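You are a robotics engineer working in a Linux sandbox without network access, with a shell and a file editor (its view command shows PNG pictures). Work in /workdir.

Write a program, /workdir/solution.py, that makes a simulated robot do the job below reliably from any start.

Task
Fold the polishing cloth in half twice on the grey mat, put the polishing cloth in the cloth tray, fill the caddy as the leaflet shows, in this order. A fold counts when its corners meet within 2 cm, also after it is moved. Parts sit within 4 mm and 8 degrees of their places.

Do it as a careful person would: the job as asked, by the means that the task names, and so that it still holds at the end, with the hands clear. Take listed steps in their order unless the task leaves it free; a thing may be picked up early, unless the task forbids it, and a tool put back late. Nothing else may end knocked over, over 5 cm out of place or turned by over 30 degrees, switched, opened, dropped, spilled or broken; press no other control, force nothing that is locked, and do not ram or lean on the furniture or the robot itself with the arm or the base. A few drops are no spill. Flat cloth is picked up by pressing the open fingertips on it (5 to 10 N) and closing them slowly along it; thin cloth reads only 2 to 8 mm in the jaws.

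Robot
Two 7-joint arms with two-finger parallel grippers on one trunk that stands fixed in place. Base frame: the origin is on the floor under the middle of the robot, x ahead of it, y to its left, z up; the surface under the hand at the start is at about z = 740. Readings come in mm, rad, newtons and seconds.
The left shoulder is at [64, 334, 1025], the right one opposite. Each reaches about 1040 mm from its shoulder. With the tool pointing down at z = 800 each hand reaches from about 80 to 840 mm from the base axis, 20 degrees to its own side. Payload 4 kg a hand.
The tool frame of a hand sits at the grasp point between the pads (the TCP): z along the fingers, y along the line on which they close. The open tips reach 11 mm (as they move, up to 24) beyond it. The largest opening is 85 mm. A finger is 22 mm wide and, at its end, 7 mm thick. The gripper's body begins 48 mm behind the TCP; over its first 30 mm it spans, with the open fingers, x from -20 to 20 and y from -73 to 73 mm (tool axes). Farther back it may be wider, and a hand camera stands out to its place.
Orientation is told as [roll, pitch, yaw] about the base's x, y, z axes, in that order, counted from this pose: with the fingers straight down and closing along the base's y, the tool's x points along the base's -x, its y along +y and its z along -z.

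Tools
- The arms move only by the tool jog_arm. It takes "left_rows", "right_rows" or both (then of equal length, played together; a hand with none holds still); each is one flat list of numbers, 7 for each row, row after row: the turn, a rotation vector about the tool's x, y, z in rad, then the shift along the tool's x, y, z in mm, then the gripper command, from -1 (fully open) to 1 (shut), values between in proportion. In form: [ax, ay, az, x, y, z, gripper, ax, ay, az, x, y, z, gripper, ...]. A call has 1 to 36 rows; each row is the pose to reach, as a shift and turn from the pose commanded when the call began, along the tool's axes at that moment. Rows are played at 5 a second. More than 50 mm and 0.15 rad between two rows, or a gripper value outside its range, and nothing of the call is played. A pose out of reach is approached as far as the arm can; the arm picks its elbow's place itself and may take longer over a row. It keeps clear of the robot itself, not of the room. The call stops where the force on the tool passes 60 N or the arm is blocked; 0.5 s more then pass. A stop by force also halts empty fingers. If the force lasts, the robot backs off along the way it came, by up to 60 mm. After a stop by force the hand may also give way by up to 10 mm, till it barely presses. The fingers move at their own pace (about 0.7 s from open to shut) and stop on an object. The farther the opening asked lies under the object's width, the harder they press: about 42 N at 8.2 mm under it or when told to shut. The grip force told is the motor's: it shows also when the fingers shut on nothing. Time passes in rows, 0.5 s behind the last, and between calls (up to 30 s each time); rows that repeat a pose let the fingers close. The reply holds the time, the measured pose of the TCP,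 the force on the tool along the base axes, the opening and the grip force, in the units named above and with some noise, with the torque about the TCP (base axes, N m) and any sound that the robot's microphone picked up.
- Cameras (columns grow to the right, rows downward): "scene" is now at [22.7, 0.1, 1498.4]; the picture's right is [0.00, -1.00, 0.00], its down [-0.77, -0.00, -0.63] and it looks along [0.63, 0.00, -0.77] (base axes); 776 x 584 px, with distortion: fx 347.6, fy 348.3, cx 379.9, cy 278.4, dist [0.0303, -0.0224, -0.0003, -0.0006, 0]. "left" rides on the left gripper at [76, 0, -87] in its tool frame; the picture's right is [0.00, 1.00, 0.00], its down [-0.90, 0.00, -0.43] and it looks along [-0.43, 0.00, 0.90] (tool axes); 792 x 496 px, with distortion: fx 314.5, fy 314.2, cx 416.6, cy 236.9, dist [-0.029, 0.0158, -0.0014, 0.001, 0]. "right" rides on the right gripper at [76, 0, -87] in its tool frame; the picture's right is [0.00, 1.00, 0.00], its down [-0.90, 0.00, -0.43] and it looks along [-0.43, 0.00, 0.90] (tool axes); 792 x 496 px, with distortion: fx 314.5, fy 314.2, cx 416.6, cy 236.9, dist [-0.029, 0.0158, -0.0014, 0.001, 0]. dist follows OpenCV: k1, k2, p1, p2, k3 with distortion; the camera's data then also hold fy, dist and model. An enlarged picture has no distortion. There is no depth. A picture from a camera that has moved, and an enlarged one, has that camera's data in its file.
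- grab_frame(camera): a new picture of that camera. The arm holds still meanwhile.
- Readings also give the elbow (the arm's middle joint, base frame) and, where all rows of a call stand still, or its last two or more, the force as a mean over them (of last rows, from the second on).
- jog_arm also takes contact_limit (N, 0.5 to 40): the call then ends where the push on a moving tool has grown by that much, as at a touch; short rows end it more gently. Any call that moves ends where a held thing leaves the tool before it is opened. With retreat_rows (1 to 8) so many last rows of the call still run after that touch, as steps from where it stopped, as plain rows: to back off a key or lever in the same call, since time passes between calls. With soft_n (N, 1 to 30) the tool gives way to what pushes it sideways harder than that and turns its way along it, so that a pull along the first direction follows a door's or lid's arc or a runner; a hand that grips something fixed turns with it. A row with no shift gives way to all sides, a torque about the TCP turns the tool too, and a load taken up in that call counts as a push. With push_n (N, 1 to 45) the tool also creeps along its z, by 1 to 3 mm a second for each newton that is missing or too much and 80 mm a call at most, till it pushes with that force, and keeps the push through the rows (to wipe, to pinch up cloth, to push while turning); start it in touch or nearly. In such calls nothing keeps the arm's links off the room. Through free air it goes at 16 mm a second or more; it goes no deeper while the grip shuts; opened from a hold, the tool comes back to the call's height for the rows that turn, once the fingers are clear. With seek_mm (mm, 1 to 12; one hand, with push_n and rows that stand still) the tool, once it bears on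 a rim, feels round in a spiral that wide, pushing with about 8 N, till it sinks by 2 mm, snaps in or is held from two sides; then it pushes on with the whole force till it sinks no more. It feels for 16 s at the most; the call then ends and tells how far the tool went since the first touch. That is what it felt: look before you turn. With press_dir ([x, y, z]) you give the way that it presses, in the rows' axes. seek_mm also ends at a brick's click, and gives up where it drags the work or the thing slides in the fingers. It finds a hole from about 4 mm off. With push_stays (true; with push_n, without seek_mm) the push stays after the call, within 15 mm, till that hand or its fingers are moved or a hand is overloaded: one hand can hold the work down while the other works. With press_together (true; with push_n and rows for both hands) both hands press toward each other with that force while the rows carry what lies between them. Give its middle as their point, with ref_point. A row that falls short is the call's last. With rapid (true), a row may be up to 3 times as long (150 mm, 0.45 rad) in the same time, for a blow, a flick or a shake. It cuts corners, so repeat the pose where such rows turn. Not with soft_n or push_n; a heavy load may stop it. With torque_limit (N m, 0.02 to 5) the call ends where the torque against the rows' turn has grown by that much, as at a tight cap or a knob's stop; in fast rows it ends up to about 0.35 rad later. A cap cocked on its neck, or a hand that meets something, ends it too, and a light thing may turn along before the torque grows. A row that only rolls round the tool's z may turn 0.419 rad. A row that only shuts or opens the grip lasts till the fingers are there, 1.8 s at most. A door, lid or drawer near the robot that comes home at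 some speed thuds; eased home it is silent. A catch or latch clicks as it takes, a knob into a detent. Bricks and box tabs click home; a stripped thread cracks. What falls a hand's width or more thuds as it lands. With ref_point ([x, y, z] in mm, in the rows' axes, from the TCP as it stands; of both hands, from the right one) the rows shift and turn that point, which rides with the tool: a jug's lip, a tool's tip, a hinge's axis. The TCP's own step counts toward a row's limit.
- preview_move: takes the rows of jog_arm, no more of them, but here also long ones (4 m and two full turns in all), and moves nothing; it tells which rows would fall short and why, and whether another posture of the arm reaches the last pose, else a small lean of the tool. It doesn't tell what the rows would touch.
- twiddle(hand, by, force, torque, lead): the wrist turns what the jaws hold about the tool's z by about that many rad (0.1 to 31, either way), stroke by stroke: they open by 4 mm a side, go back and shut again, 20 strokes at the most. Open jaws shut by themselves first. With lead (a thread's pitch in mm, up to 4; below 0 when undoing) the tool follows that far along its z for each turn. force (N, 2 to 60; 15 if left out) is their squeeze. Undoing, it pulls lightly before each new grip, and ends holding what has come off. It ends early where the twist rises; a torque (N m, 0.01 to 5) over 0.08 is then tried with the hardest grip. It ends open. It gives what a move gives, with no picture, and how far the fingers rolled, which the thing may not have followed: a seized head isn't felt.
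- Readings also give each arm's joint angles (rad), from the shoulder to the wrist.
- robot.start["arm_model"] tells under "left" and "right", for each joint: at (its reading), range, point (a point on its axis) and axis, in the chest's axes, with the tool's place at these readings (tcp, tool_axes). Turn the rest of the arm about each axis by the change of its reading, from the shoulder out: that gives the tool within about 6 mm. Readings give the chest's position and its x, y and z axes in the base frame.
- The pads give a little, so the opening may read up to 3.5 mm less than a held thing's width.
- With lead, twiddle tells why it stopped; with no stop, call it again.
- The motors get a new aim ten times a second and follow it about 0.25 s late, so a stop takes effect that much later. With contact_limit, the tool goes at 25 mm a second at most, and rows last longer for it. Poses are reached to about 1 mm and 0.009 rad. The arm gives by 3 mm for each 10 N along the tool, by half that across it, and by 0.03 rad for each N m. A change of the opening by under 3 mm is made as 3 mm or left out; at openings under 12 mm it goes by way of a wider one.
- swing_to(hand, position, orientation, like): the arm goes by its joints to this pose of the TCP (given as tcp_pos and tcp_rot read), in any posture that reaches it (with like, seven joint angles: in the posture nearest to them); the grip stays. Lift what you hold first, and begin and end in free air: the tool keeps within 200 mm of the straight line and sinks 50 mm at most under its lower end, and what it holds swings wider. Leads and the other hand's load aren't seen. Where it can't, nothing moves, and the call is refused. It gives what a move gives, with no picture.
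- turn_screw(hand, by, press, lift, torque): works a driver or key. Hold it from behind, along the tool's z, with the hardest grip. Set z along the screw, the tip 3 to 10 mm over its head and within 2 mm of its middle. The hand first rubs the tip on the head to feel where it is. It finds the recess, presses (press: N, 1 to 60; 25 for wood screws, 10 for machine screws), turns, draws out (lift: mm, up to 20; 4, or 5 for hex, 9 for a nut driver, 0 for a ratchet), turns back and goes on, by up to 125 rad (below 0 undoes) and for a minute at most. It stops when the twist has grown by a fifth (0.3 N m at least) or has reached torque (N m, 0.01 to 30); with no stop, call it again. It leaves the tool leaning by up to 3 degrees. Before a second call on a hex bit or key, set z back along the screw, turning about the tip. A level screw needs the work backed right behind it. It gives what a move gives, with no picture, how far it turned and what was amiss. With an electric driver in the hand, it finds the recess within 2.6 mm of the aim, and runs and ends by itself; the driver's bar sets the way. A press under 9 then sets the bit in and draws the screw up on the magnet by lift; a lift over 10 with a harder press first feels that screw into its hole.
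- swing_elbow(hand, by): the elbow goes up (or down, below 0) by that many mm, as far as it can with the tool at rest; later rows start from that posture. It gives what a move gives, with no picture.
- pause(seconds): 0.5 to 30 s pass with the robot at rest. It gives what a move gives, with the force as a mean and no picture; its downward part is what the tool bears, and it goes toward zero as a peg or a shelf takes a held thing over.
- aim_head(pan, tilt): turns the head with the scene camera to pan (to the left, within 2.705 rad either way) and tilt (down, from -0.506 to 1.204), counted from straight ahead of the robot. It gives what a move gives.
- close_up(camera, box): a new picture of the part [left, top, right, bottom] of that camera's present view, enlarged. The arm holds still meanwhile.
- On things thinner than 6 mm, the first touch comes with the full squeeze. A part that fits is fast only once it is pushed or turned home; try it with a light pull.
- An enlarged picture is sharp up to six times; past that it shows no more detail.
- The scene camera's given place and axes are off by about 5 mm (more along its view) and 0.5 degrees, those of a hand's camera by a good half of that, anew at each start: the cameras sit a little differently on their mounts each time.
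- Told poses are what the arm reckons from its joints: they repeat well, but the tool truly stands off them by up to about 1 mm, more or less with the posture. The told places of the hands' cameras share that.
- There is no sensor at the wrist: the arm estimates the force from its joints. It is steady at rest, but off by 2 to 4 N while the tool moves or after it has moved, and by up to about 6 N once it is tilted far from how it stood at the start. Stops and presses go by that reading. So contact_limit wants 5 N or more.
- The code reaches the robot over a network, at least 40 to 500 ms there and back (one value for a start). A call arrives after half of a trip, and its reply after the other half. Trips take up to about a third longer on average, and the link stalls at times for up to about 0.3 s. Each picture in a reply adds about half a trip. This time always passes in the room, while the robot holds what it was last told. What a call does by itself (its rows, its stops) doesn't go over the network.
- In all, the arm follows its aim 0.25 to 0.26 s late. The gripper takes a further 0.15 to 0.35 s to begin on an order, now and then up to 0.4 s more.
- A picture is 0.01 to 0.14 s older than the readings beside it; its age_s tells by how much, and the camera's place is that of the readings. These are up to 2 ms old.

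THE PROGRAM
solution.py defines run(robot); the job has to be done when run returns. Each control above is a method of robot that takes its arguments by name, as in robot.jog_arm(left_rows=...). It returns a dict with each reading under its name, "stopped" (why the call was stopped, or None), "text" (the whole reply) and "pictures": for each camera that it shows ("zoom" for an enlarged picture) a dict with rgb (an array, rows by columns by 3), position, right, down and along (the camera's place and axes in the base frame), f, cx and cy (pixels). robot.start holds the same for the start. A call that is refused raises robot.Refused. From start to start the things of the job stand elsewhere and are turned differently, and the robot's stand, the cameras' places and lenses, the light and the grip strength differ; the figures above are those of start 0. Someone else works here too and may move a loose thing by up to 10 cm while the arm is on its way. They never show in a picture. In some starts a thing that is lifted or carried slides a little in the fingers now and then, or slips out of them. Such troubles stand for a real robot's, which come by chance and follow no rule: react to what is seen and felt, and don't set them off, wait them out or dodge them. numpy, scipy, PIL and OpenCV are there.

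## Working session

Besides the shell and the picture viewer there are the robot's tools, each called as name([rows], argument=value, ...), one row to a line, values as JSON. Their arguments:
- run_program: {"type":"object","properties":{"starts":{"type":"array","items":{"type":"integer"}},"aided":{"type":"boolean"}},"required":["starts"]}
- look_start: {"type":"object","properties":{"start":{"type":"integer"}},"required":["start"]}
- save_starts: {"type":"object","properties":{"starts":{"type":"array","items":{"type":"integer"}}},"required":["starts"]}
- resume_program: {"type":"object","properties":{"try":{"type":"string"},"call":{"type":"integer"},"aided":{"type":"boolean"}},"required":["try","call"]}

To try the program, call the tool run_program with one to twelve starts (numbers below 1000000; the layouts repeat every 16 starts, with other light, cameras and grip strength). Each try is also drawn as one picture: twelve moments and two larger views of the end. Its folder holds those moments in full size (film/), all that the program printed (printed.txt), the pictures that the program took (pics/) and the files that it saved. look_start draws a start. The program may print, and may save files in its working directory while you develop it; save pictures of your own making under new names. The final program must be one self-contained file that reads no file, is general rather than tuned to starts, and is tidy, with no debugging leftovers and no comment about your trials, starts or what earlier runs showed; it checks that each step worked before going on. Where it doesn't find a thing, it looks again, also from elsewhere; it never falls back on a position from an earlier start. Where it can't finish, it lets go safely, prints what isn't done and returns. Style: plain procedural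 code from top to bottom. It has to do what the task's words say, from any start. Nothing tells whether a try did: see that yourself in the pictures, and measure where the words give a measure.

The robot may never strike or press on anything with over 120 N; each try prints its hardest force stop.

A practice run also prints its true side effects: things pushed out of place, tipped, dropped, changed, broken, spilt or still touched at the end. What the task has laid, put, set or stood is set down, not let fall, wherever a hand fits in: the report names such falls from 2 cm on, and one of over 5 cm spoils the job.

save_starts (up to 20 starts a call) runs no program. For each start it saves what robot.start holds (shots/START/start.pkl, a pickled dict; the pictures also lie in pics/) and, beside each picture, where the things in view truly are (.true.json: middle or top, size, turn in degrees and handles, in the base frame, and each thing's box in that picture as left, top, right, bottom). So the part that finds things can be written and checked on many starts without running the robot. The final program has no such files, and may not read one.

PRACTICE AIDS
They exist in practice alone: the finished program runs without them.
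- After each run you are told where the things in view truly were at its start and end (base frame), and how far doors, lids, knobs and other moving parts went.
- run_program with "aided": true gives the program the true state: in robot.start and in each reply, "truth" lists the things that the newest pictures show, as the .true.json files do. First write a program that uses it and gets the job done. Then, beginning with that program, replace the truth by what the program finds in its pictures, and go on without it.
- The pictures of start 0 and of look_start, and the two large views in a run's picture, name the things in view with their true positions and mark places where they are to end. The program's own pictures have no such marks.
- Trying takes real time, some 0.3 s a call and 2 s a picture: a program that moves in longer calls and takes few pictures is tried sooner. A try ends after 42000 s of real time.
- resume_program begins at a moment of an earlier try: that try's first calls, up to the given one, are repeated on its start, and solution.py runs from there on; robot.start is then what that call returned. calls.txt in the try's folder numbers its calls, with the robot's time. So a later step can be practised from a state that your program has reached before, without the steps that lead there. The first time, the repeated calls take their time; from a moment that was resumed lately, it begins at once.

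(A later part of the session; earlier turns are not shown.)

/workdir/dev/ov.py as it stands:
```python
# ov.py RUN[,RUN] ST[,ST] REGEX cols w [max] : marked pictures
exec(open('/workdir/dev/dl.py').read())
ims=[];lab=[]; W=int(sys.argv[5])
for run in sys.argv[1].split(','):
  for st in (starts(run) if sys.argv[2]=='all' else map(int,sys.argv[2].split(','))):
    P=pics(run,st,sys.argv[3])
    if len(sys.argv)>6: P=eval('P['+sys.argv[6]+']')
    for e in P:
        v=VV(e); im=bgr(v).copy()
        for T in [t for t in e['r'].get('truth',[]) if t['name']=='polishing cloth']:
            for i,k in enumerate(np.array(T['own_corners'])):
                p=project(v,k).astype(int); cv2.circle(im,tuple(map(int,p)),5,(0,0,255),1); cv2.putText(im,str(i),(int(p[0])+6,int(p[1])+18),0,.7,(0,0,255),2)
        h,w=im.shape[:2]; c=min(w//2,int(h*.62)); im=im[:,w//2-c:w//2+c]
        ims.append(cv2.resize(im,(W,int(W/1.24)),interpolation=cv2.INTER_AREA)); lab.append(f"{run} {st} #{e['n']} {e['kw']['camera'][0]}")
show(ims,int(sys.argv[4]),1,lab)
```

```bash
cd /workdir; cat src/c_camera.py src/e_paths.py; sed -n 1,400p src/d_things.py
```

```text
# ---------------------------------------------------------------- cameras

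def view_of(picture):
    return {"place": np.array(picture["position"], float), "f": picture["f"], "rgb": picture["rgb"],
            "axes": np.array([picture["right"], picture["down"], picture["along"]], float),
            "centre": vec(picture["cx"], picture["cy"])}


def project(view, points):
    d = (points - view["place"]) @ view["axes"].T
    return view["centre"] + view["f"] * d[..., :2] / np.maximum(d[..., 2:], 10)


def unproject(view, pixels, z):
    """Where the rays through these pixels meet the level z."""
    d = (np.asarray(pixels, float) - view["centre"]) / view["f"]
    rays = d @ view["axes"][:2] + view["axes"][2]
    return view["place"] + rays * (z - view["place"][2]) / np.minimum(rays[..., 2:], -1e-3)


def sample(view, image, points):
    pixels = project(view, points).astype(np.float32)
    return cv2.remap(image, pixels[..., 0], pixels[..., 1], cv2.INTER_LINEAR, borderMode=cv2.BORDER_REPLICATE)


def grid(xs, ys, z):
    return np.stack(np.broadcast_arrays(xs[:, None], ys[None, :], z), axis=-1)


def corrected(view, fix):
    """The view with its camera shifted and turned (in its own axes) to where it truly sits."""
    return dict(view, place=view["place"] + fix[:3] @ view["axes"],
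                axes=Rotation.from_rotvec(fix[3:]).as_matrix() @ view["axes"])


def look(camera, centre, radius):
    """An enlarged picture of the ball round centre, with its colours balanced on what is grey."""
    whole = state["cameras"][camera]
    if camera != "scene":
        p, R = pose(camera)
        whole = dict(whole, place=p + R @ whole["place"], axes=whole["axes"] @ R.T)
    size = vec(*whole["rgb"].shape[1::-1])
    reach = radius * whole["f"] / max((centre - whole["place"]) @ whole["axes"][2], 1)
    half = size / 2 * np.clip(2 * reach / size[1], 1 / 6, 1)
    middle = np.clip(project(whole, centre), half, size - half)
    box = [int(v) for v in (*(middle - half), *(middle + half))]
    picture = state["robot"].close_up(camera=camera, box=box)["pictures"]["zoom"]
    return develop(corrected(view_of(picture), state["fix"][camera]))


def develop(view):
    rgb = cv2.GaussianBlur(view["rgb"].astype(np.float32) + 4, (0, 0), 0.8)
    few = rgb[::6, ::6].reshape(-1, 3)
    grey = few[(few.min(axis=1) > 0.72 * few.max(axis=1)) & (few.min(axis=1) > 70)]
    rgb /= np.median(grey, axis=0) if len(grey) > 50 else 150
    hue, saturation, value = cv2.split(cv2.cvtColor(rgb, cv2.COLOR_RGB2HSV))
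    return dict(view, hue=hue, saturation=saturation, value=value, tone=np.log(rgb.min(axis=2)))


def evidence(view, colour):
    """For each pixel, from -1 to 1, whether it has that colour; 0 where it is too dark to tell."""
    hue, spread, saturation = COLOURS[colour]
    near = (spread - np.abs((view["hue"] - hue + 180) % 360 - 180)) / 5
    sure = np.clip((view["value"] - 0.25) / 0.15, 0, 1)
    return np.clip(np.minimum(near, (view["saturation"] - saturation) / 0.1), -1, 1) * sure


def blobs(mask, bridge=1):
    """The pixels (column, row) of each patch of a mask, the largest first."""
    joined = cv2.dilate(mask.astype(np.uint8), np.ones((bridge, bridge), np.uint8))
    _, labels, stats, _ = cv2.connectedComponentsWithStats(joined)
    found = [np.argwhere((labels == k) & mask)[:, ::-1] for k in 1 + np.argsort(-stats[1:, 4])[:10]]
    return sorted((pixels for pixels in found if len(pixels) > 25), key=len, reverse=True)


def best_fit(score, guess, steps):
    """The numbers near guess that give the highest score, and that score."""
    guess, steps = np.array(guess, float), np.array(steps, float)
    for size in (1.0, -0.3):
        start = np.vstack([np.zeros(len(guess)), size * np.eye(len(guess))])
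        fit = minimize(lambda q: -score(guess + q * steps), start[0], method="Nelder-Mead",
                       options={"initial_simplex": start, "xatol": 0.02, "fatol": 1e9, "maxfev": 250})
        guess = guess + fit.x * steps
    return guess, -fit.fun


def contrast(view, image, points, outward, reach):
    """From -1 to 1, how much darker the picture is just outside these edge points than inside."""
    steps = (reach * 0.45 ** np.arange(4))[:, None, None] * outward
    drop = sample(view, image, points - steps) - sample(view, image, points + steps)
    return float(np.mean(np.tanh(drop / 0.25)))


def calibrate_hand_camera(hand):
    """Find where the camera truly sits from the edges of the open fingers against the mat."""
    p, R = pose(hand)
    state["fix"][hand] = np.zeros(6)
    view = look(hand, p + 4 * R[:, 2], 36)
    edges = [((x, side * OPEN / 2, 11), (0, 0, -1)) for side in (1, -1) for x in np.linspace(-6, 6, 12)]
    edges += [((-11, side * OPEN / 2, z), (1, 0, 0)) for side in (1, -1) for z in np.linspace(-12, 5, 12)]
    points, inward = np.swapaxes(edges, 0, 1) @ R.T
    image, shifts = np.log(view["value"]), [np.zeros(3), 6 * Z, -6 * Z, 4 * Y, -4 * Y]
    for reach in (14, 3):
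        def score(shift):
            return contrast(corrected(view, vec(*shift, 0, 0, 0)), image, p + points, inward, reach) - (norm(shift) / 60) ** 2
        shift, quality = max((best_fit(score, shift, [reach / 5] * 3) for shift in shifts), key=lambda fit: fit[1])
        shifts = [shift]
    note('handcal', hand, shift, quality) #dbg
    state["fix"][hand] = vec(*shift, 0, 0, 0)
    return quality > 0.4


# ---------------------------------------------------------------- keeping clear

def hand_spheres(gap):
    """The hand and wrist as balls (x, y, z, radius) in the tool's frame; the fingertips come first."""
    reach, half = tip_length(gap), gap / 2
    pairs = [(5, half + 3.5, reach - 6, 6), (-5, half + 3.5, reach - 6, 6), (0, half + 5, reach - 22, 12),
             (0, half + 14, reach - 45, 16), (0, 31 + half / 2, -62, 21), (0, 14, -68, 20), (58, 28, -168, 30)]
    single = [(0, 0, -118, 40), (0, 0, -160, 46), (0, 0, -205, 46), (0, 0, -255, 48), (80, 0, -98, 30), (55, 0, -130, 26)]
    return np.array([(x, side * y, z, r) for x, y, z, r in pairs for side in (1, -1)] + single)


def part_spheres(name, foot, axis):
    heights, radii = np.array([ring for _, profile in PARTS[name]["shape"] for ring in profile]).T
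    along = np.linspace(8, heights[-1] - 6, 9)
    return np.column_stack([foot + along[:, None] * axis, np.interp(along, heights, radii) + 1])


def caddy_spheres(middle, angle):
    points = np.array([(x, y, -14) for x in np.linspace(-88, 88, 11) for y in (-15, 0, 15)])
    return np.column_stack([middle + points @ spin(Z, angle).T, np.full(len(points), 16)])


def hole(name):
    """The middle of the floor of the part's hole."""
    middle, angle = state["caddy"]
    return middle + PARTS[name]["hole"][0] * heading(angle) - HOLE_DEPTH * Z


def obstacles(*without):
    """The leaflet, the caddy and the parts as balls."""
    left, right = state["leaflet"]
    back = np.cross(unit(left - right), Z)
    spheres = [[(*(left + (right - left) * k + (17 + 0.5 * z) * back + z * Z), 18)
                for k in np.linspace(0.035, 0.965, 14) for z in range(15, 260, 30)]]
    if "caddy" not in without:
        spheres.append(caddy_spheres(*state["caddy"]))
    spheres += [part_spheres(name, *place) for name, place in state["parts"].items() if name not in without]
    spheres += [part_spheres(name, hole(name), Z) for name in state["seated"] if name not in without]
    return np.vstack(spheres)


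def distance(spheres, others):
    return float(np.min(cdist(spheres[:, :3], others[:, :3]) - spheres[:, 3:] - others[:, 3]))


def elbow_room(hand, p, R):
    """How far the elbow keeps from the wall, toward which it drifts when the wrist is nearly straight."""
    angles, elbow, _ = posture(hand, p, R)
    return elbow[1] - state["wall"] - 58 - 200 * max(0.62 - angles[5], 0)


def clearance(hand, p, R, gap, others, load=None, spare=0.08):
    """How far the arm and its load keep from the room; far below zero where it can't reach."""
    _, elbow, room = posture(hand, p, R)
    if room < spare:
        return -100 + 100 * room
    own = hand_spheres(gap) if load is None else np.vstack([hand_spheres(gap), load])
    own[:, :3] = p + own[:, :3] @ R.T
    arm = np.column_stack([np.linspace(p - WRIST_TO_TCP * R[:, 2], elbow, 4), np.full(4, 58)])
    above = np.min(own[6:20, 2] - own[6:20, 3]) - TABLE
    own = np.vstack([own, arm])
    return min(distance(own, others), np.min(own[:, 1] - own[:, 3]) - state["wall"], above, elbow_room(hand, p, R))


def open_air(hand, p, R, height):
    """A place for the hand, near p, that is high and well away from the wall and the leaflet."""
    wrist_side = max(WRIST_TO_TCP * R[1, 2] - 70, 0)
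    spot = vec(min(p[0], state["front"] + 300), max(p[1], state["wall"] + 200 + wrist_side), height)
    shifts = sorted((vec(x, y, 0) for x in range(-400, 401, 25) for y in (0, 50, 100)), key=norm)
    return next((spot + shift for shift in shifts if posture(hand, spot + shift, R)[2] > 0.2), spot)


def go(hand, p, R, gap, others, load):
    """Go to a pose by the lowest way that is clear."""
    p0, R0 = state["aim"][hand]
    turn, spare = turn_between(R0, R), 0.08 if posture(hand, p0, R0)[2] > 0.08 else -1

    def clear(way):
        poses = [(a + (b - a) * k, Rotation.from_rotvec(turn * (s + (t - s) * k)).as_matrix() @ R0)
                 for (a, s), (b, t) in zip([(p0, 0)] + way, way) for k in np.linspace(0, 1, 2 + int(norm(b - a) / 25))]
        return min(clearance(hand, *at, gap, others, load, spare) for at in poses)

    wanted = min(15, *(clearance(hand, *at, gap, others, load, spare) for at in ((p0, R0), (p, R)))) - 2
    ways = [[(level(p0, max(p0[2], z)), 0), (level(p, max(p[2], z)), 1)] for z in (0, max(p0[2], p[2]), 900, 940, 980)]
    for z in (900, 990):
        first, last = open_air(hand, p0, R0, max(p0[2], z)), open_air(hand, p, R, max(p[2], z))
        ways += [[(last, 1)], [(first, 0), (last, 1)], [(level(p0, first[2]), 0), (first, 0), (last, 1), (level(p, last[2]), 1)]]
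    best = (-np.inf, None)
    for way in ways:
        best = max(best, (clear(way + [(p, 1)]), way), key=lambda option: option[0])
        if best[0] > wanted:
            break
    note('go', p, best[0], wanted, [w[0] for w in best[1]]) #dbg
    need(best[0] > min(wanted, 0) - 5, f"there is no clear way for the {hand} hand")
    way = [(a, Rotation.from_rotvec(turn * s).as_matrix() @ R0, gap) for a, s in best[1] if min(norm(a - p0), norm(a - p)) > 1]
    need(move({hand: way + [(p, R, gap)]}, step=45 if load is None else 30, hold=1), f"the {hand} hand was stopped on its way")


def travel(hand, p, R, gap, carried=None):
    """Go to a pose round whatever is in the way; large turns are made high up, by the joints."""
    others, load = obstacles(carried), state["load"] if carried else None
    p0, R0 = state["aim"][hand]
    wound = abs(posture(hand, p, R)[0][6] - joints(hand)[6]) > 2.2
    if elbow_strayed(hand) > 70 or wound or norm(turn_between(R0, R)) > 0.75:
        height = 1010 if carried else 970
        if p0[2] < height - 5 or p0[1] < state["wall"] + 160:
            go(hand, open_air(hand, p0, R0, height), R0, state["gap"][hand], others, load)
        try:
            swing(hand, open_air(hand, p, R, max(height, p[2])), R)
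        except state["robot"].Refused:
            swing(hand, vec(430, SIDE[hand] * 250, 1030), upright(X))
            swing(hand, open_air(hand, p, R, max(height, p[2])), R)
    go(hand, p, R, gap, others, load)


def park(hand, carried=None):
    """Take the hand to where it hides nothing of the mat from the head."""
    p = vec(215, -320, 1000) if hand == "right" else vec(300, 420, 1000)
    if norm(state["aim"][hand][0] - p) > 10:
        travel(hand, p, upright(X), state["gap"][hand], carried)


# ---------------------------------------------------------------- finding the things

def axes_along(axis):
    """A rotation whose z lies along axis."""
    x = unit(np.cross(axis, Y if abs(axis[1]) < 0.8 else Z))
    return np.column_stack([x, np.cross(axis, x), axis])


def rings(profile):
    turn = np.linspace(0, 2 * np.pi, 20, endpoint=False)
    return np.vstack([np.column_stack([r * np.cos(turn), r * np.sin(turn), h + 0 * turn]) for h, r in profile])


def rounded(half_x, half_y, radius, z):
    turn = np.concatenate([np.linspace(k, k + 1, 4) for k in range(4)]) * np.pi / 2
    signs = np.repeat([(1, 1), (-1, 1), (-1, -1), (1, -1)], 4, axis=0)
    flat = signs * vec(half_x - radius, half_y - radius) + radius * np.column_stack([np.cos(turn), np.sin(turn)])
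    return np.column_stack([flat, np.full(16, z)])


def matcher(view, colour, pieces, pixels, margin, area=np.inf, floor=0.0):
    """A score from 0 to 1 for how well a model, put at a place and turned, covers a patch of its colour.

    The model is a row of convex pieces along its z, each coloured, black, white or of no sure shade.
    """
    low = np.maximum(pixels.min(axis=0) - margin, 0).astype(int)
    high = (pixels.max(axis=0) + margin).astype(int)
    window = np.s_[low[1]:high[1], low[0]:high[0]]
    own, value = evidence(view, colour)[window], view["value"][window]
    dark = np.clip((0.65 - value) / 0.15, -1, 1) * (own < 0.3)
    white = np.clip((value - 1.1) / 0.15, -1, 1) * (own < 0)
    shades = ("background", "colour", "black", "white", "unsure")
    gains = np.stack([0 * own, own, 0.4 * dark, 0.2 * white, 0.4 * np.maximum(own, 0)]).astype(np.float32)
    shrink = min(1.0, 200 / max(own.shape))
    gains = np.stack([cv2.resize(gain, None, fx=shrink, fy=shrink, interpolation=cv2.INTER_AREA) for gain in gains])
    total = np.clip(np.maximum(gains[1], 0).sum(), floor * shrink ** 2, area * shrink ** 2) + 1

    def score(place, R):
        canvas = np.zeros(gains.shape[1:], np.uint8)
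        facing = (view["place"] - place) @ R[:, 2] > 50
        for shade, points in pieces if facing else pieces[::-1]:
            outline = (project(view, place + points @ R.T) - low + 0.5) * shrink - 0.5
            hull = cv2.convexHull(np.clip(outline * 16, -3e4, 3e4).astype(np.int32))
            cv2.fillConvexPoly(canvas, hull, shades.index(shade), shift=4)
        return float(np.take_along_axis(gains, canvas[None], 0).sum() / total)
    return score


def part_matcher(view, name, pixels, scale, **limits):
    pieces = [(shade, rings(profile)) for shade, profile in PARTS[name]["shape"]]
    score = matcher(view, PARTS[name]["colour"], pieces, pixels, 45 * scale, **limits)
    return lambda foot, axis: score(foot, axes_along(axis))


def lying(name, x, y, angle):
    """The foot and axis of a part that lies on its side with its grip at x, y."""
    part = PARTS[name]
    axis = unit(heading(angle) + part["slope"] * Z)
    return vec(x, y, TABLE + part["width"] / 2) - part["middle"] * axis, axis


def on_mat(p, margin=0.0):
    """Whether a place is on the mat and not behind the leaflet."""
    eye, (left, right) = state["cameras"]["scene"]["place"], state["leaflet"]
    hidden = all(np.cross(unit(level(b - a)), p - a)[2] > -max(margin, 0) for a, b in ((left, right), (eye, right), (left, eye)))
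    return not hidden and p[0] > state["front"] + margin and state["wall"] + margin < p[1] < state["wall"] + MAT[1]


def over_caddy(p, margin):
    middle, angle = state["caddy"]
    return np.all(np.abs((level(p) - level(middle)) @ spin(Z, angle))[:2] < vec(*CADDY[:2]) / 2 + margin)


def find_part(view, name):
    """The part's foot and axis, standing or lying, or None if the view doesn't show it."""
    part, best = PARTS[name], (0.35, None)
    middle = unproject(view, np.array(view["rgb"].shape[1::-1]) / 2, TABLE + 40)
    bridge = int(30 * view["f"] / norm(middle - view["place"])) if part["label"] else 3
    for pixels in blobs(evidence(view, part["colour"]) > 0.3, bridge):
        if pixels.min() < 1 or np.any(pixels + 2 > view["rgb"].shape[1::-1]):
            continue
        centre = (pixels.min(axis=0) + pixels.max(axis=0)) / 2
        upright_at, flat_at = (unproject(view, centre, TABLE + z) for z in (part["middle"], part["width"] / 2))
        scale = view["f"] / ((upright_at - view["place"]) @ view["axes"][2])
        share = len(pixels) / scale ** 2 / (part["width"] * 2 * part["middle"])
        if not on_mat(upright_at, -25) or not 0.15 < share < 1.8 or np.abs(flat_at - state["tray"]).max() < TRAY[0] / 2:
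            continue
        score = part_matcher(view, name, pixels, scale, area=1.1 * len(pixels))
        fits = []
        for z in (TABLE, TABLE + CADDY[2]) if over_caddy(upright_at, 35) else (TABLE,):
            q, quality = best_fit(lambda q: score(level(q, z), Z), unproject(view, centre, z + part["middle"])[:2], (5, 5))
            if z == TABLE or over_caddy(q, 0):
                fits.append((quality + 0.03, (level(q, z), Z)))
        angle = max(np.arange(24) * np.pi / 12, key=lambda angle: score(*lying(name, *flat_at[:2], angle)))
        for flip in (0, np.pi):
            q, quality = best_fit(lambda q: score(*lying(name, *q)), (*flat_at[:2], angle + flip), (4, 4, 0.1))
            foot, axis = lying(name, *q)
            if min(foot[1], (foot + 2 * part["middle"] * axis)[1]) > state["wall"] - 8:
                fits.append((quality, (foot, axis)))
        note('part', name, upright_at, *[fit[0] for fit in fits]) #dbg
        best = max([best] + fits, key=lambda fit: fit[0])
    return best[1]


def search(view, points, outward, z, depths, angles):
    """The place, within these depths of the mat, and the turn at which a bright shape's edges show best."""
    xs, ys = state["front"] + np.arange(-100, 700, 4), state["wall"] + np.arange(-100, 1000, 4)
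    cells = grid(xs, ys, z)
    slopes = np.gradient(cv2.GaussianBlur(sample(view, view["tone"], cells), (0, 0), 0.7))
    pixels = project(view, cells)
    shown = np.all((pixels > 0) & (pixels < view["rgb"].shape[1::-1]), axis=-1)
    spectra = rfft2(shown * np.array(slopes) / (np.hypot(*slopes) + 0.04))
    allowed = (cells[..., 0] > state["front"] + depths[0]) & (cells[..., 0] < state["front"] + depths[1])
    guesses = []
    for angle in angles:
        turn, stencil = spin(Z, angle).T, np.zeros((2, len(xs), len(ys)), np.float32)
        rows, columns, _ = np.round(points @ turn / 4).astype(int).T
        stencil[:, rows, columns] = -(outward @ turn).T[:2]
        response = allowed * irfft2(np.sum(spectra * rfft2(stencil).conj(), axis=0), stencil.shape[1:])
        guesses.append((response.max(), cells.reshape(-1, 3)[response.argmax()], angle))
    return max(guesses, key=lambda guess: guess[0])[1:]


def caddy_edges():
    """Points on the edges of the caddy's top and its empty holes, and the ways off the top from them."""
    edges = [(vec(x, s * CADDY[1] / 2, 0), s * Y) for s in (1, -1) for x in np.linspace(-92, 92, 32)]
    edges += [(vec(s * CADDY[0] / 2, y, 0), s * X) for s in (1, -1) for y in np.linspace(-20, 20, 10)]
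    for centre, diameter in (part["hole"] for name, part in PARTS.items() if name not in state["seated"]):
        edges += [(centre * X + heading(a) * diameter / 2, -heading(a)) for a in np.arange(24) * np.pi / 12]
    return np.swapaxes(edges, 0, 1)


def fit_caddy(view, middle, angle):
    """Match the caddy's edges near a guess. Returns its place and how well they match."""
    points, outward = caddy_edges()

    def score(q, reach):
        turn = spin(Z, q[2]).T
        return contrast(view, view["tone"], level(q, TABLE + CADDY[2]) + points @ turn, outward @ turn, reach)

    q = (*middle[:2], angle)
    for reach in (7, 2):
        q, quality = best_fit(lambda q: score(q, reach), q, (reach / 3, reach / 3, reach / 200))
    note('caddy', q, quality) #dbg
    return (level(q, TABLE + CADDY[2]), q[2]), quality


def find_caddy(view):
    """The middle of the caddy's top and the bearing of its largest hole, or None."""
    fits, angles = [], np.arange(-45, 45) * np.pi / 45
    if "caddy" in state:
        fits.append(fit_caddy(view, *state["caddy"]))
        angles = state["caddy"][1] + (angles[25:66] if state["seated"] else angles)
    if not fits or fits[0][1] < 0.42:
        fits.append(fit_caddy(view, *search(view, *caddy_edges(), TABLE + CADDY[2], (0, 520), angles)))
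    place, quality = max(fits, key=lambda fit: fit[1])
    return place if quality > 0.25 and on_mat(place[0]) and norm(place[0] - state.get("caddy", place)[0]) < 160 else None


def find_tray(view):
    """The middle of the blue tray on the mat and its turn, or None."""
    pieces = [("colour", np.vstack([rounded(TRAY[0] / 2, TRAY[0] / 2, 10, z) for z in (0, TRAY[1])]))]
    for pixels in blobs(evidence(view, "blue") > 0.3, 5)[:3]:
        (x, y), sides, _ = cv2.minAreaRect(unproject(view, pixels, TABLE + TRAY[1] / 2)[:, :2].astype(np.float32))
        if all(0.85 < side / TRAY[0] < 1.25 for side in sides):
            score = matcher(view, "blue", pieces, pixels, 20)
            q, quality = best_fit(lambda q: score(vec(*q[:2], TABLE), spin(Z, q[2])), (x, y, 0), (4, 4, 0.03))
            note('tray', q, quality) #dbg
            return vec(*q[:2], TABLE), q[2]
    return None


def find_bounds(view, tray):
    """Note the table's front edge, the wall on the right and the foot of the leaflet."""
    def edge(places, saturation):
        return places[np.argmax(np.median(np.gradient(saturation, axis=0), axis=1))]

    xs = tray[0] - np.arange(TRAY[0] / 2 + 15, 350)
    state["front"] = front = edge(xs, sample(view, view["saturation"], grid(xs, tray[1] - np.arange(0, 600, 5), TABLE)))
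    xs, ys = front + np.r_[10:80:4, 380:650:8], tray[1] + np.arange(0, 250)
    state["wall"] = edge(ys, sample(view, view["saturation"], grid(xs, ys, TABLE)).T) - MAT[1]
    foot = np.linspace(-0.5, 0.5, 90)[:, None] * LEAFLET * Y
    middle, angle = search(view, foot, np.tile(-X, (90, 1)), TABLE, (330, 620), np.arange(-0.4, 0.41, 0.015))
    state["leaflet"] = middle + spin(Z, angle) @ foot[-1], middle + spin(Z, angle) @ foot[0]
```

```bash
cd /workdir; for s in 909 956 888; do echo == $s; grep -E '^(taut|tip|edge|W|truth|K|FAILED)' runs/019_start$s/out.txt | cut -c1-150 | head -24; done; python3 dev/ov.py 019 909,956 'lay_out' 3 520 '2:5'
```

```text
== 909
truth [[202,-34,12],[178,-106,2],[35,-60,1],[113,59,2]]
W 1 2.30
W 1 8.10
taut 108.42 138.36 [-0.8, 1.9, 0.4] [0.0, 3.7, -0.6]
truth [[91,79,26],[13,-43,4],[261,-30,23],[264,112,36]]
edge [64,84,0] [13,-42,0] [12,6,90]
tip right [13,-43,0] [0.93,0.36,0] 6.28
W 1 2.30
taut 227.99 347.19 [-0.2, -1.1, 0.0] [-0.9, 6.3, -0.5]
truth [[43,64,3],[189,-163,68],[195,35,46],[191,211,53]]
edge [42,63,0] [248,-184,0] [3,17,3]
tip left [42,63,0] [0.99,-0.12,0] 2.89
W 1 0.00
W 1 2.10
taut 257.16 282.35 [-1.3, -0.7, -0.8] [-0.8, 4.3, -1.3]
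truth [[263,148,72],[262,-138,59],[20,-124,2],[-6,153,1]]
edge [-8,152,0] [20,-100,0] [4,20,31]
tip right [-9,103,0] [1,-0.02,0] 13.30
W 1 2.30
taut 228.20 261.30 [-0.6, 0.6, 0.5] [0.1, 5.7, -0.4]
truth [[260,138,71],[30,119,9],[41,-186,1],[256,-83,68]]
edge [31,117,0] [45,-186,0] [13,3,6]
truth [[260,172,71],[30,154,10],[42,-152,1],[256,-48,69]]
edge [28,150,0] [45,-152,0] [13,3,6]
== 956
truth [[147,36,17],[114,-50,1],[-10,27,1],[78,123,3]]
W 1 7.50
W 1 2.70
taut 68.14 172.74 [-0.8, -0.2, -1.5] [0.6, -0.3, 1.0]
truth [[34,42,1],[11,-91,3],[262,-67,79],[271,139,53]]
edge [77,113,0] [11,-91,0] [5,5,50]
tip right [11,-91,0] [0.89,0.45,0] 5.12
W 1 2.40
taut 259.98 367.66 [0.1, -2.7, -2.5] [0.8, 1.3, 0.7]
truth [[-0,19,1],[191,-175,70],[218,-35,29],[196,230,69]]
edge [100,120,0] [-1,17,0] [26,1,85]
tip left [-1,17,0] [1,0.01,0] 1.38
W 1 1.70
taut 260.47 291.16 [-1.3, -2.7, -1.1] [-0.3, 1.4, 1.4]
truth [[263,149,62],[263,-145,61],[25,-114,1],[-18,134,1]]
edge [-18,132,0] [15,-135,0] [2,16,23]
edge [-18,132,0] [15,-135,0] [2,16,23]
K fold1 [[-29,146,2],[17,-154,2],[29,-118,1],[-18,134,1]] 18.00 304
K patted [[-29,146,2],[18,-155,1],[29,-117,1],[-18,134,1]] 18.00 305
truth [[-29,146,2],[18,-155,1],[29,-117,1],[-18,134,1]]
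edge [-29,143,0] [17,-154,0] [5,18,7]
W 2 2.70
W 2 0.70
W 2 0.30
== 888
truth [[130,27,7],[82,-49,1],[-45,35,1],[55,140,1]]
W 1 3.20
W 1 11.90
taut 94.69 109.62 [-1.0, -0.5, 0.5] [-2.3, 3.6, -0.3]
truth [[98,-15,2],[29,2,3],[229,-31,6],[249,102,35]]
edge [113,118,0] [30,-1,0] [13,6,85]
tip right [30,-1,0] [0.99,0.14,0] 5.62
W 1 2.30
taut 192.55 312.69 [-1.0, -2.7, -0.8] [-4.0, 1.4, 2.7]
truth [[182,-27,13],[262,-154,59],[233,42,8],[247,203,34]]
edge [306,214,0] [190,-62,0] [20,25,8]
truth [[181,-28,9],[243,-179,4],[230,42,8],[236,194,1]]
edge [267,202,0] [241,-177,0] [12,19,32]
W 1 2.30 2.30
taut 340.72 408.70 [-2.8, -1.3, -0.5] [-2.0, 4.8, 0.6]
truth [[40,24,1],[190,-192,75],[71,-22,13],[171,161,67]]
edge [131,117,0] [252,-216,0] [27,23,20]
tip left [40,22,0] [1,-0.01,0] 3.69
W 1 2.00
taut 254.86 286.91 [-1.3, -2.0, 0.8] [-1.3, 1.6, 1.0]
truth [[262,131,56],[261,-140,64],[-2,-155,10],[-5,153,4]]
edge [-1,151,0] [1,-159,0] [2.59,4.58,2.5]
truth [[225,149,3],[232,-143,3],[-2,-155,11],[-5,153,4]]
edge [0,151,0] [1,-158,0] [2.96,5.09,3]
```

View /workdir/view/a.png

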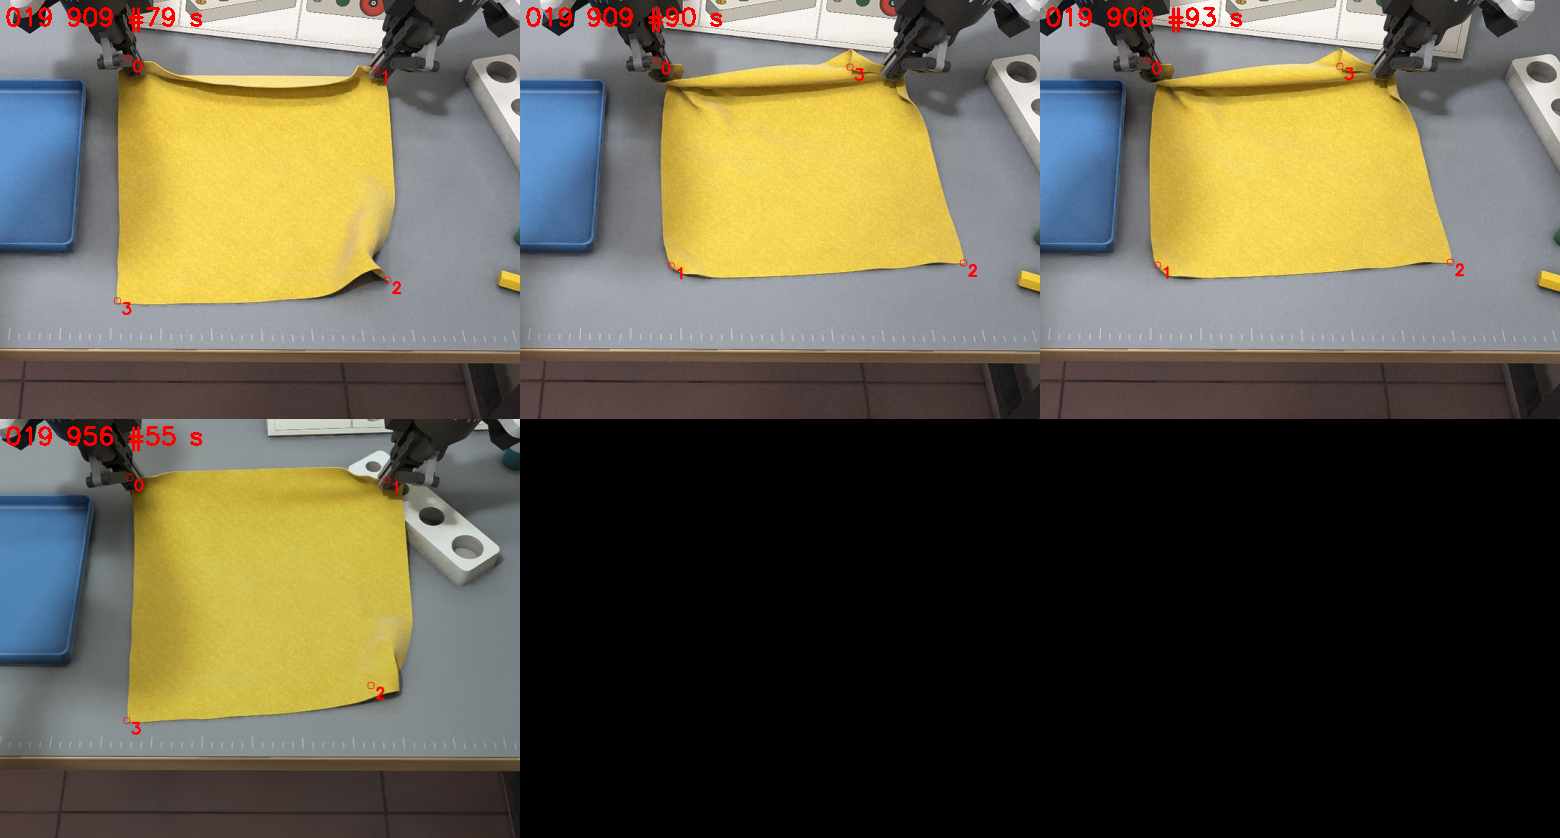

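```bash
cd /workdir; ls runs | tail -12; for d in runs/022* runs/024* runs/025*; do echo == $d; grep -E '^(K|W|F |FAILED)' $d/out.txt | cut -c1-150; done; cat dev/var.py
```

```text
019_start909
019_start914
019_start935
019_start956
019_start961
019_start982
020_start961
021_start961
022_start961
023_start961
024_start961
025_start961
== runs/022_start961
F 3.30 5.40
K pat [[-23,151,8],[-10,-153,11],[2,-166,1],[-10,145,1]] 17 -1.40 0.30
F 3.90 4.90
K back [[-14,150,6],[-2,-153,12],[4,-167,1],[-9,145,1]] 17 0.70 -1.30
F 8.00
W 2 3.20
F 8.30
W 2 2.80
K laid2 [[20,-122,20],[-9,-142,12],[3,-166,1],[16,-123,19]] 43.00
K fold2 [[14,-177,20],[-10,-141,12],[3,-166,1],[15,-152,28]] 28 -1.70 1.60
F 4.70
K pat45 [[10,-181,10],[-10,-141,12],[3,-166,1],[13,-162,20]] 28 -1.70 1.90
F 6.10
K pat12 [[9,-181,10],[-10,-141,12],[3,-166,1],[12,-164,16]] 28 -1.80 0.70
== runs/024_start961
F 3.80 3.80
K back [[-8,151,11],[-2,-151,11],[2,-166,1],[-9,146,1]] 17 0.20 1.00
F 2.10
K right [[-17,141,10],[3,-164,13],[2,-166,1],[-9,146,1]] 17 0.50 1.60
F 7.10
W 2 4.50
F 6.90
W 2 3.20
K laid2 [[16,-115,27],[12,-150,14],[7,-160,1],[23,-113,24]] 36 -0.20 -0.20
K fold2 [[-2,-176,5],[3,-157,5],[7,-160,1],[9,-169,16]] 32 -1.40 1.20
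F 5.10
K pat45 [[-3,-176,5],[3,-157,4],[7,-160,1],[5,-170,15]] 32 -0.50 1.20
F 3.10
K pat12 [[-3,-177,4],[3,-158,4],[7,-160,1],[4,-172,11]] 31 -0.80 1.60
== runs/025_start961
F 3.10 3.70
K back [[-9,150,11],[-1,-152,12],[2,-166,1],[-10,145,1]] 17 0.80 1.30
F 2.40
K right [[-18,140,10],[3,-165,13],[2,-167,1],[-10,145,1]] 17 0.80 1.70
F 5.50
W 2 3.20
F 7.30
W 2 2.80
K laid2 [[27,-157,29],[6,-161,13],[2,-167,1],[124,-37,21]] 32 1.00 1.50
K fold2 [[6,-179,3],[-1,-168,6],[2,-167,1],[130,-61,9]] 31 -1.10 -0.80
F 2.70
K pat45 [[4,-180,1],[-2,-168,5],[2,-167,1],[130,-61,9]] 31 -0.10 -0.80
F 0.80
K pat12 [[2,-181,1],[-2,-169,5],[2,-167,1],[130,-61,9]] 31 0.10 0.40
PEEK=1; VAR=dict(near=50,bite=32)
```

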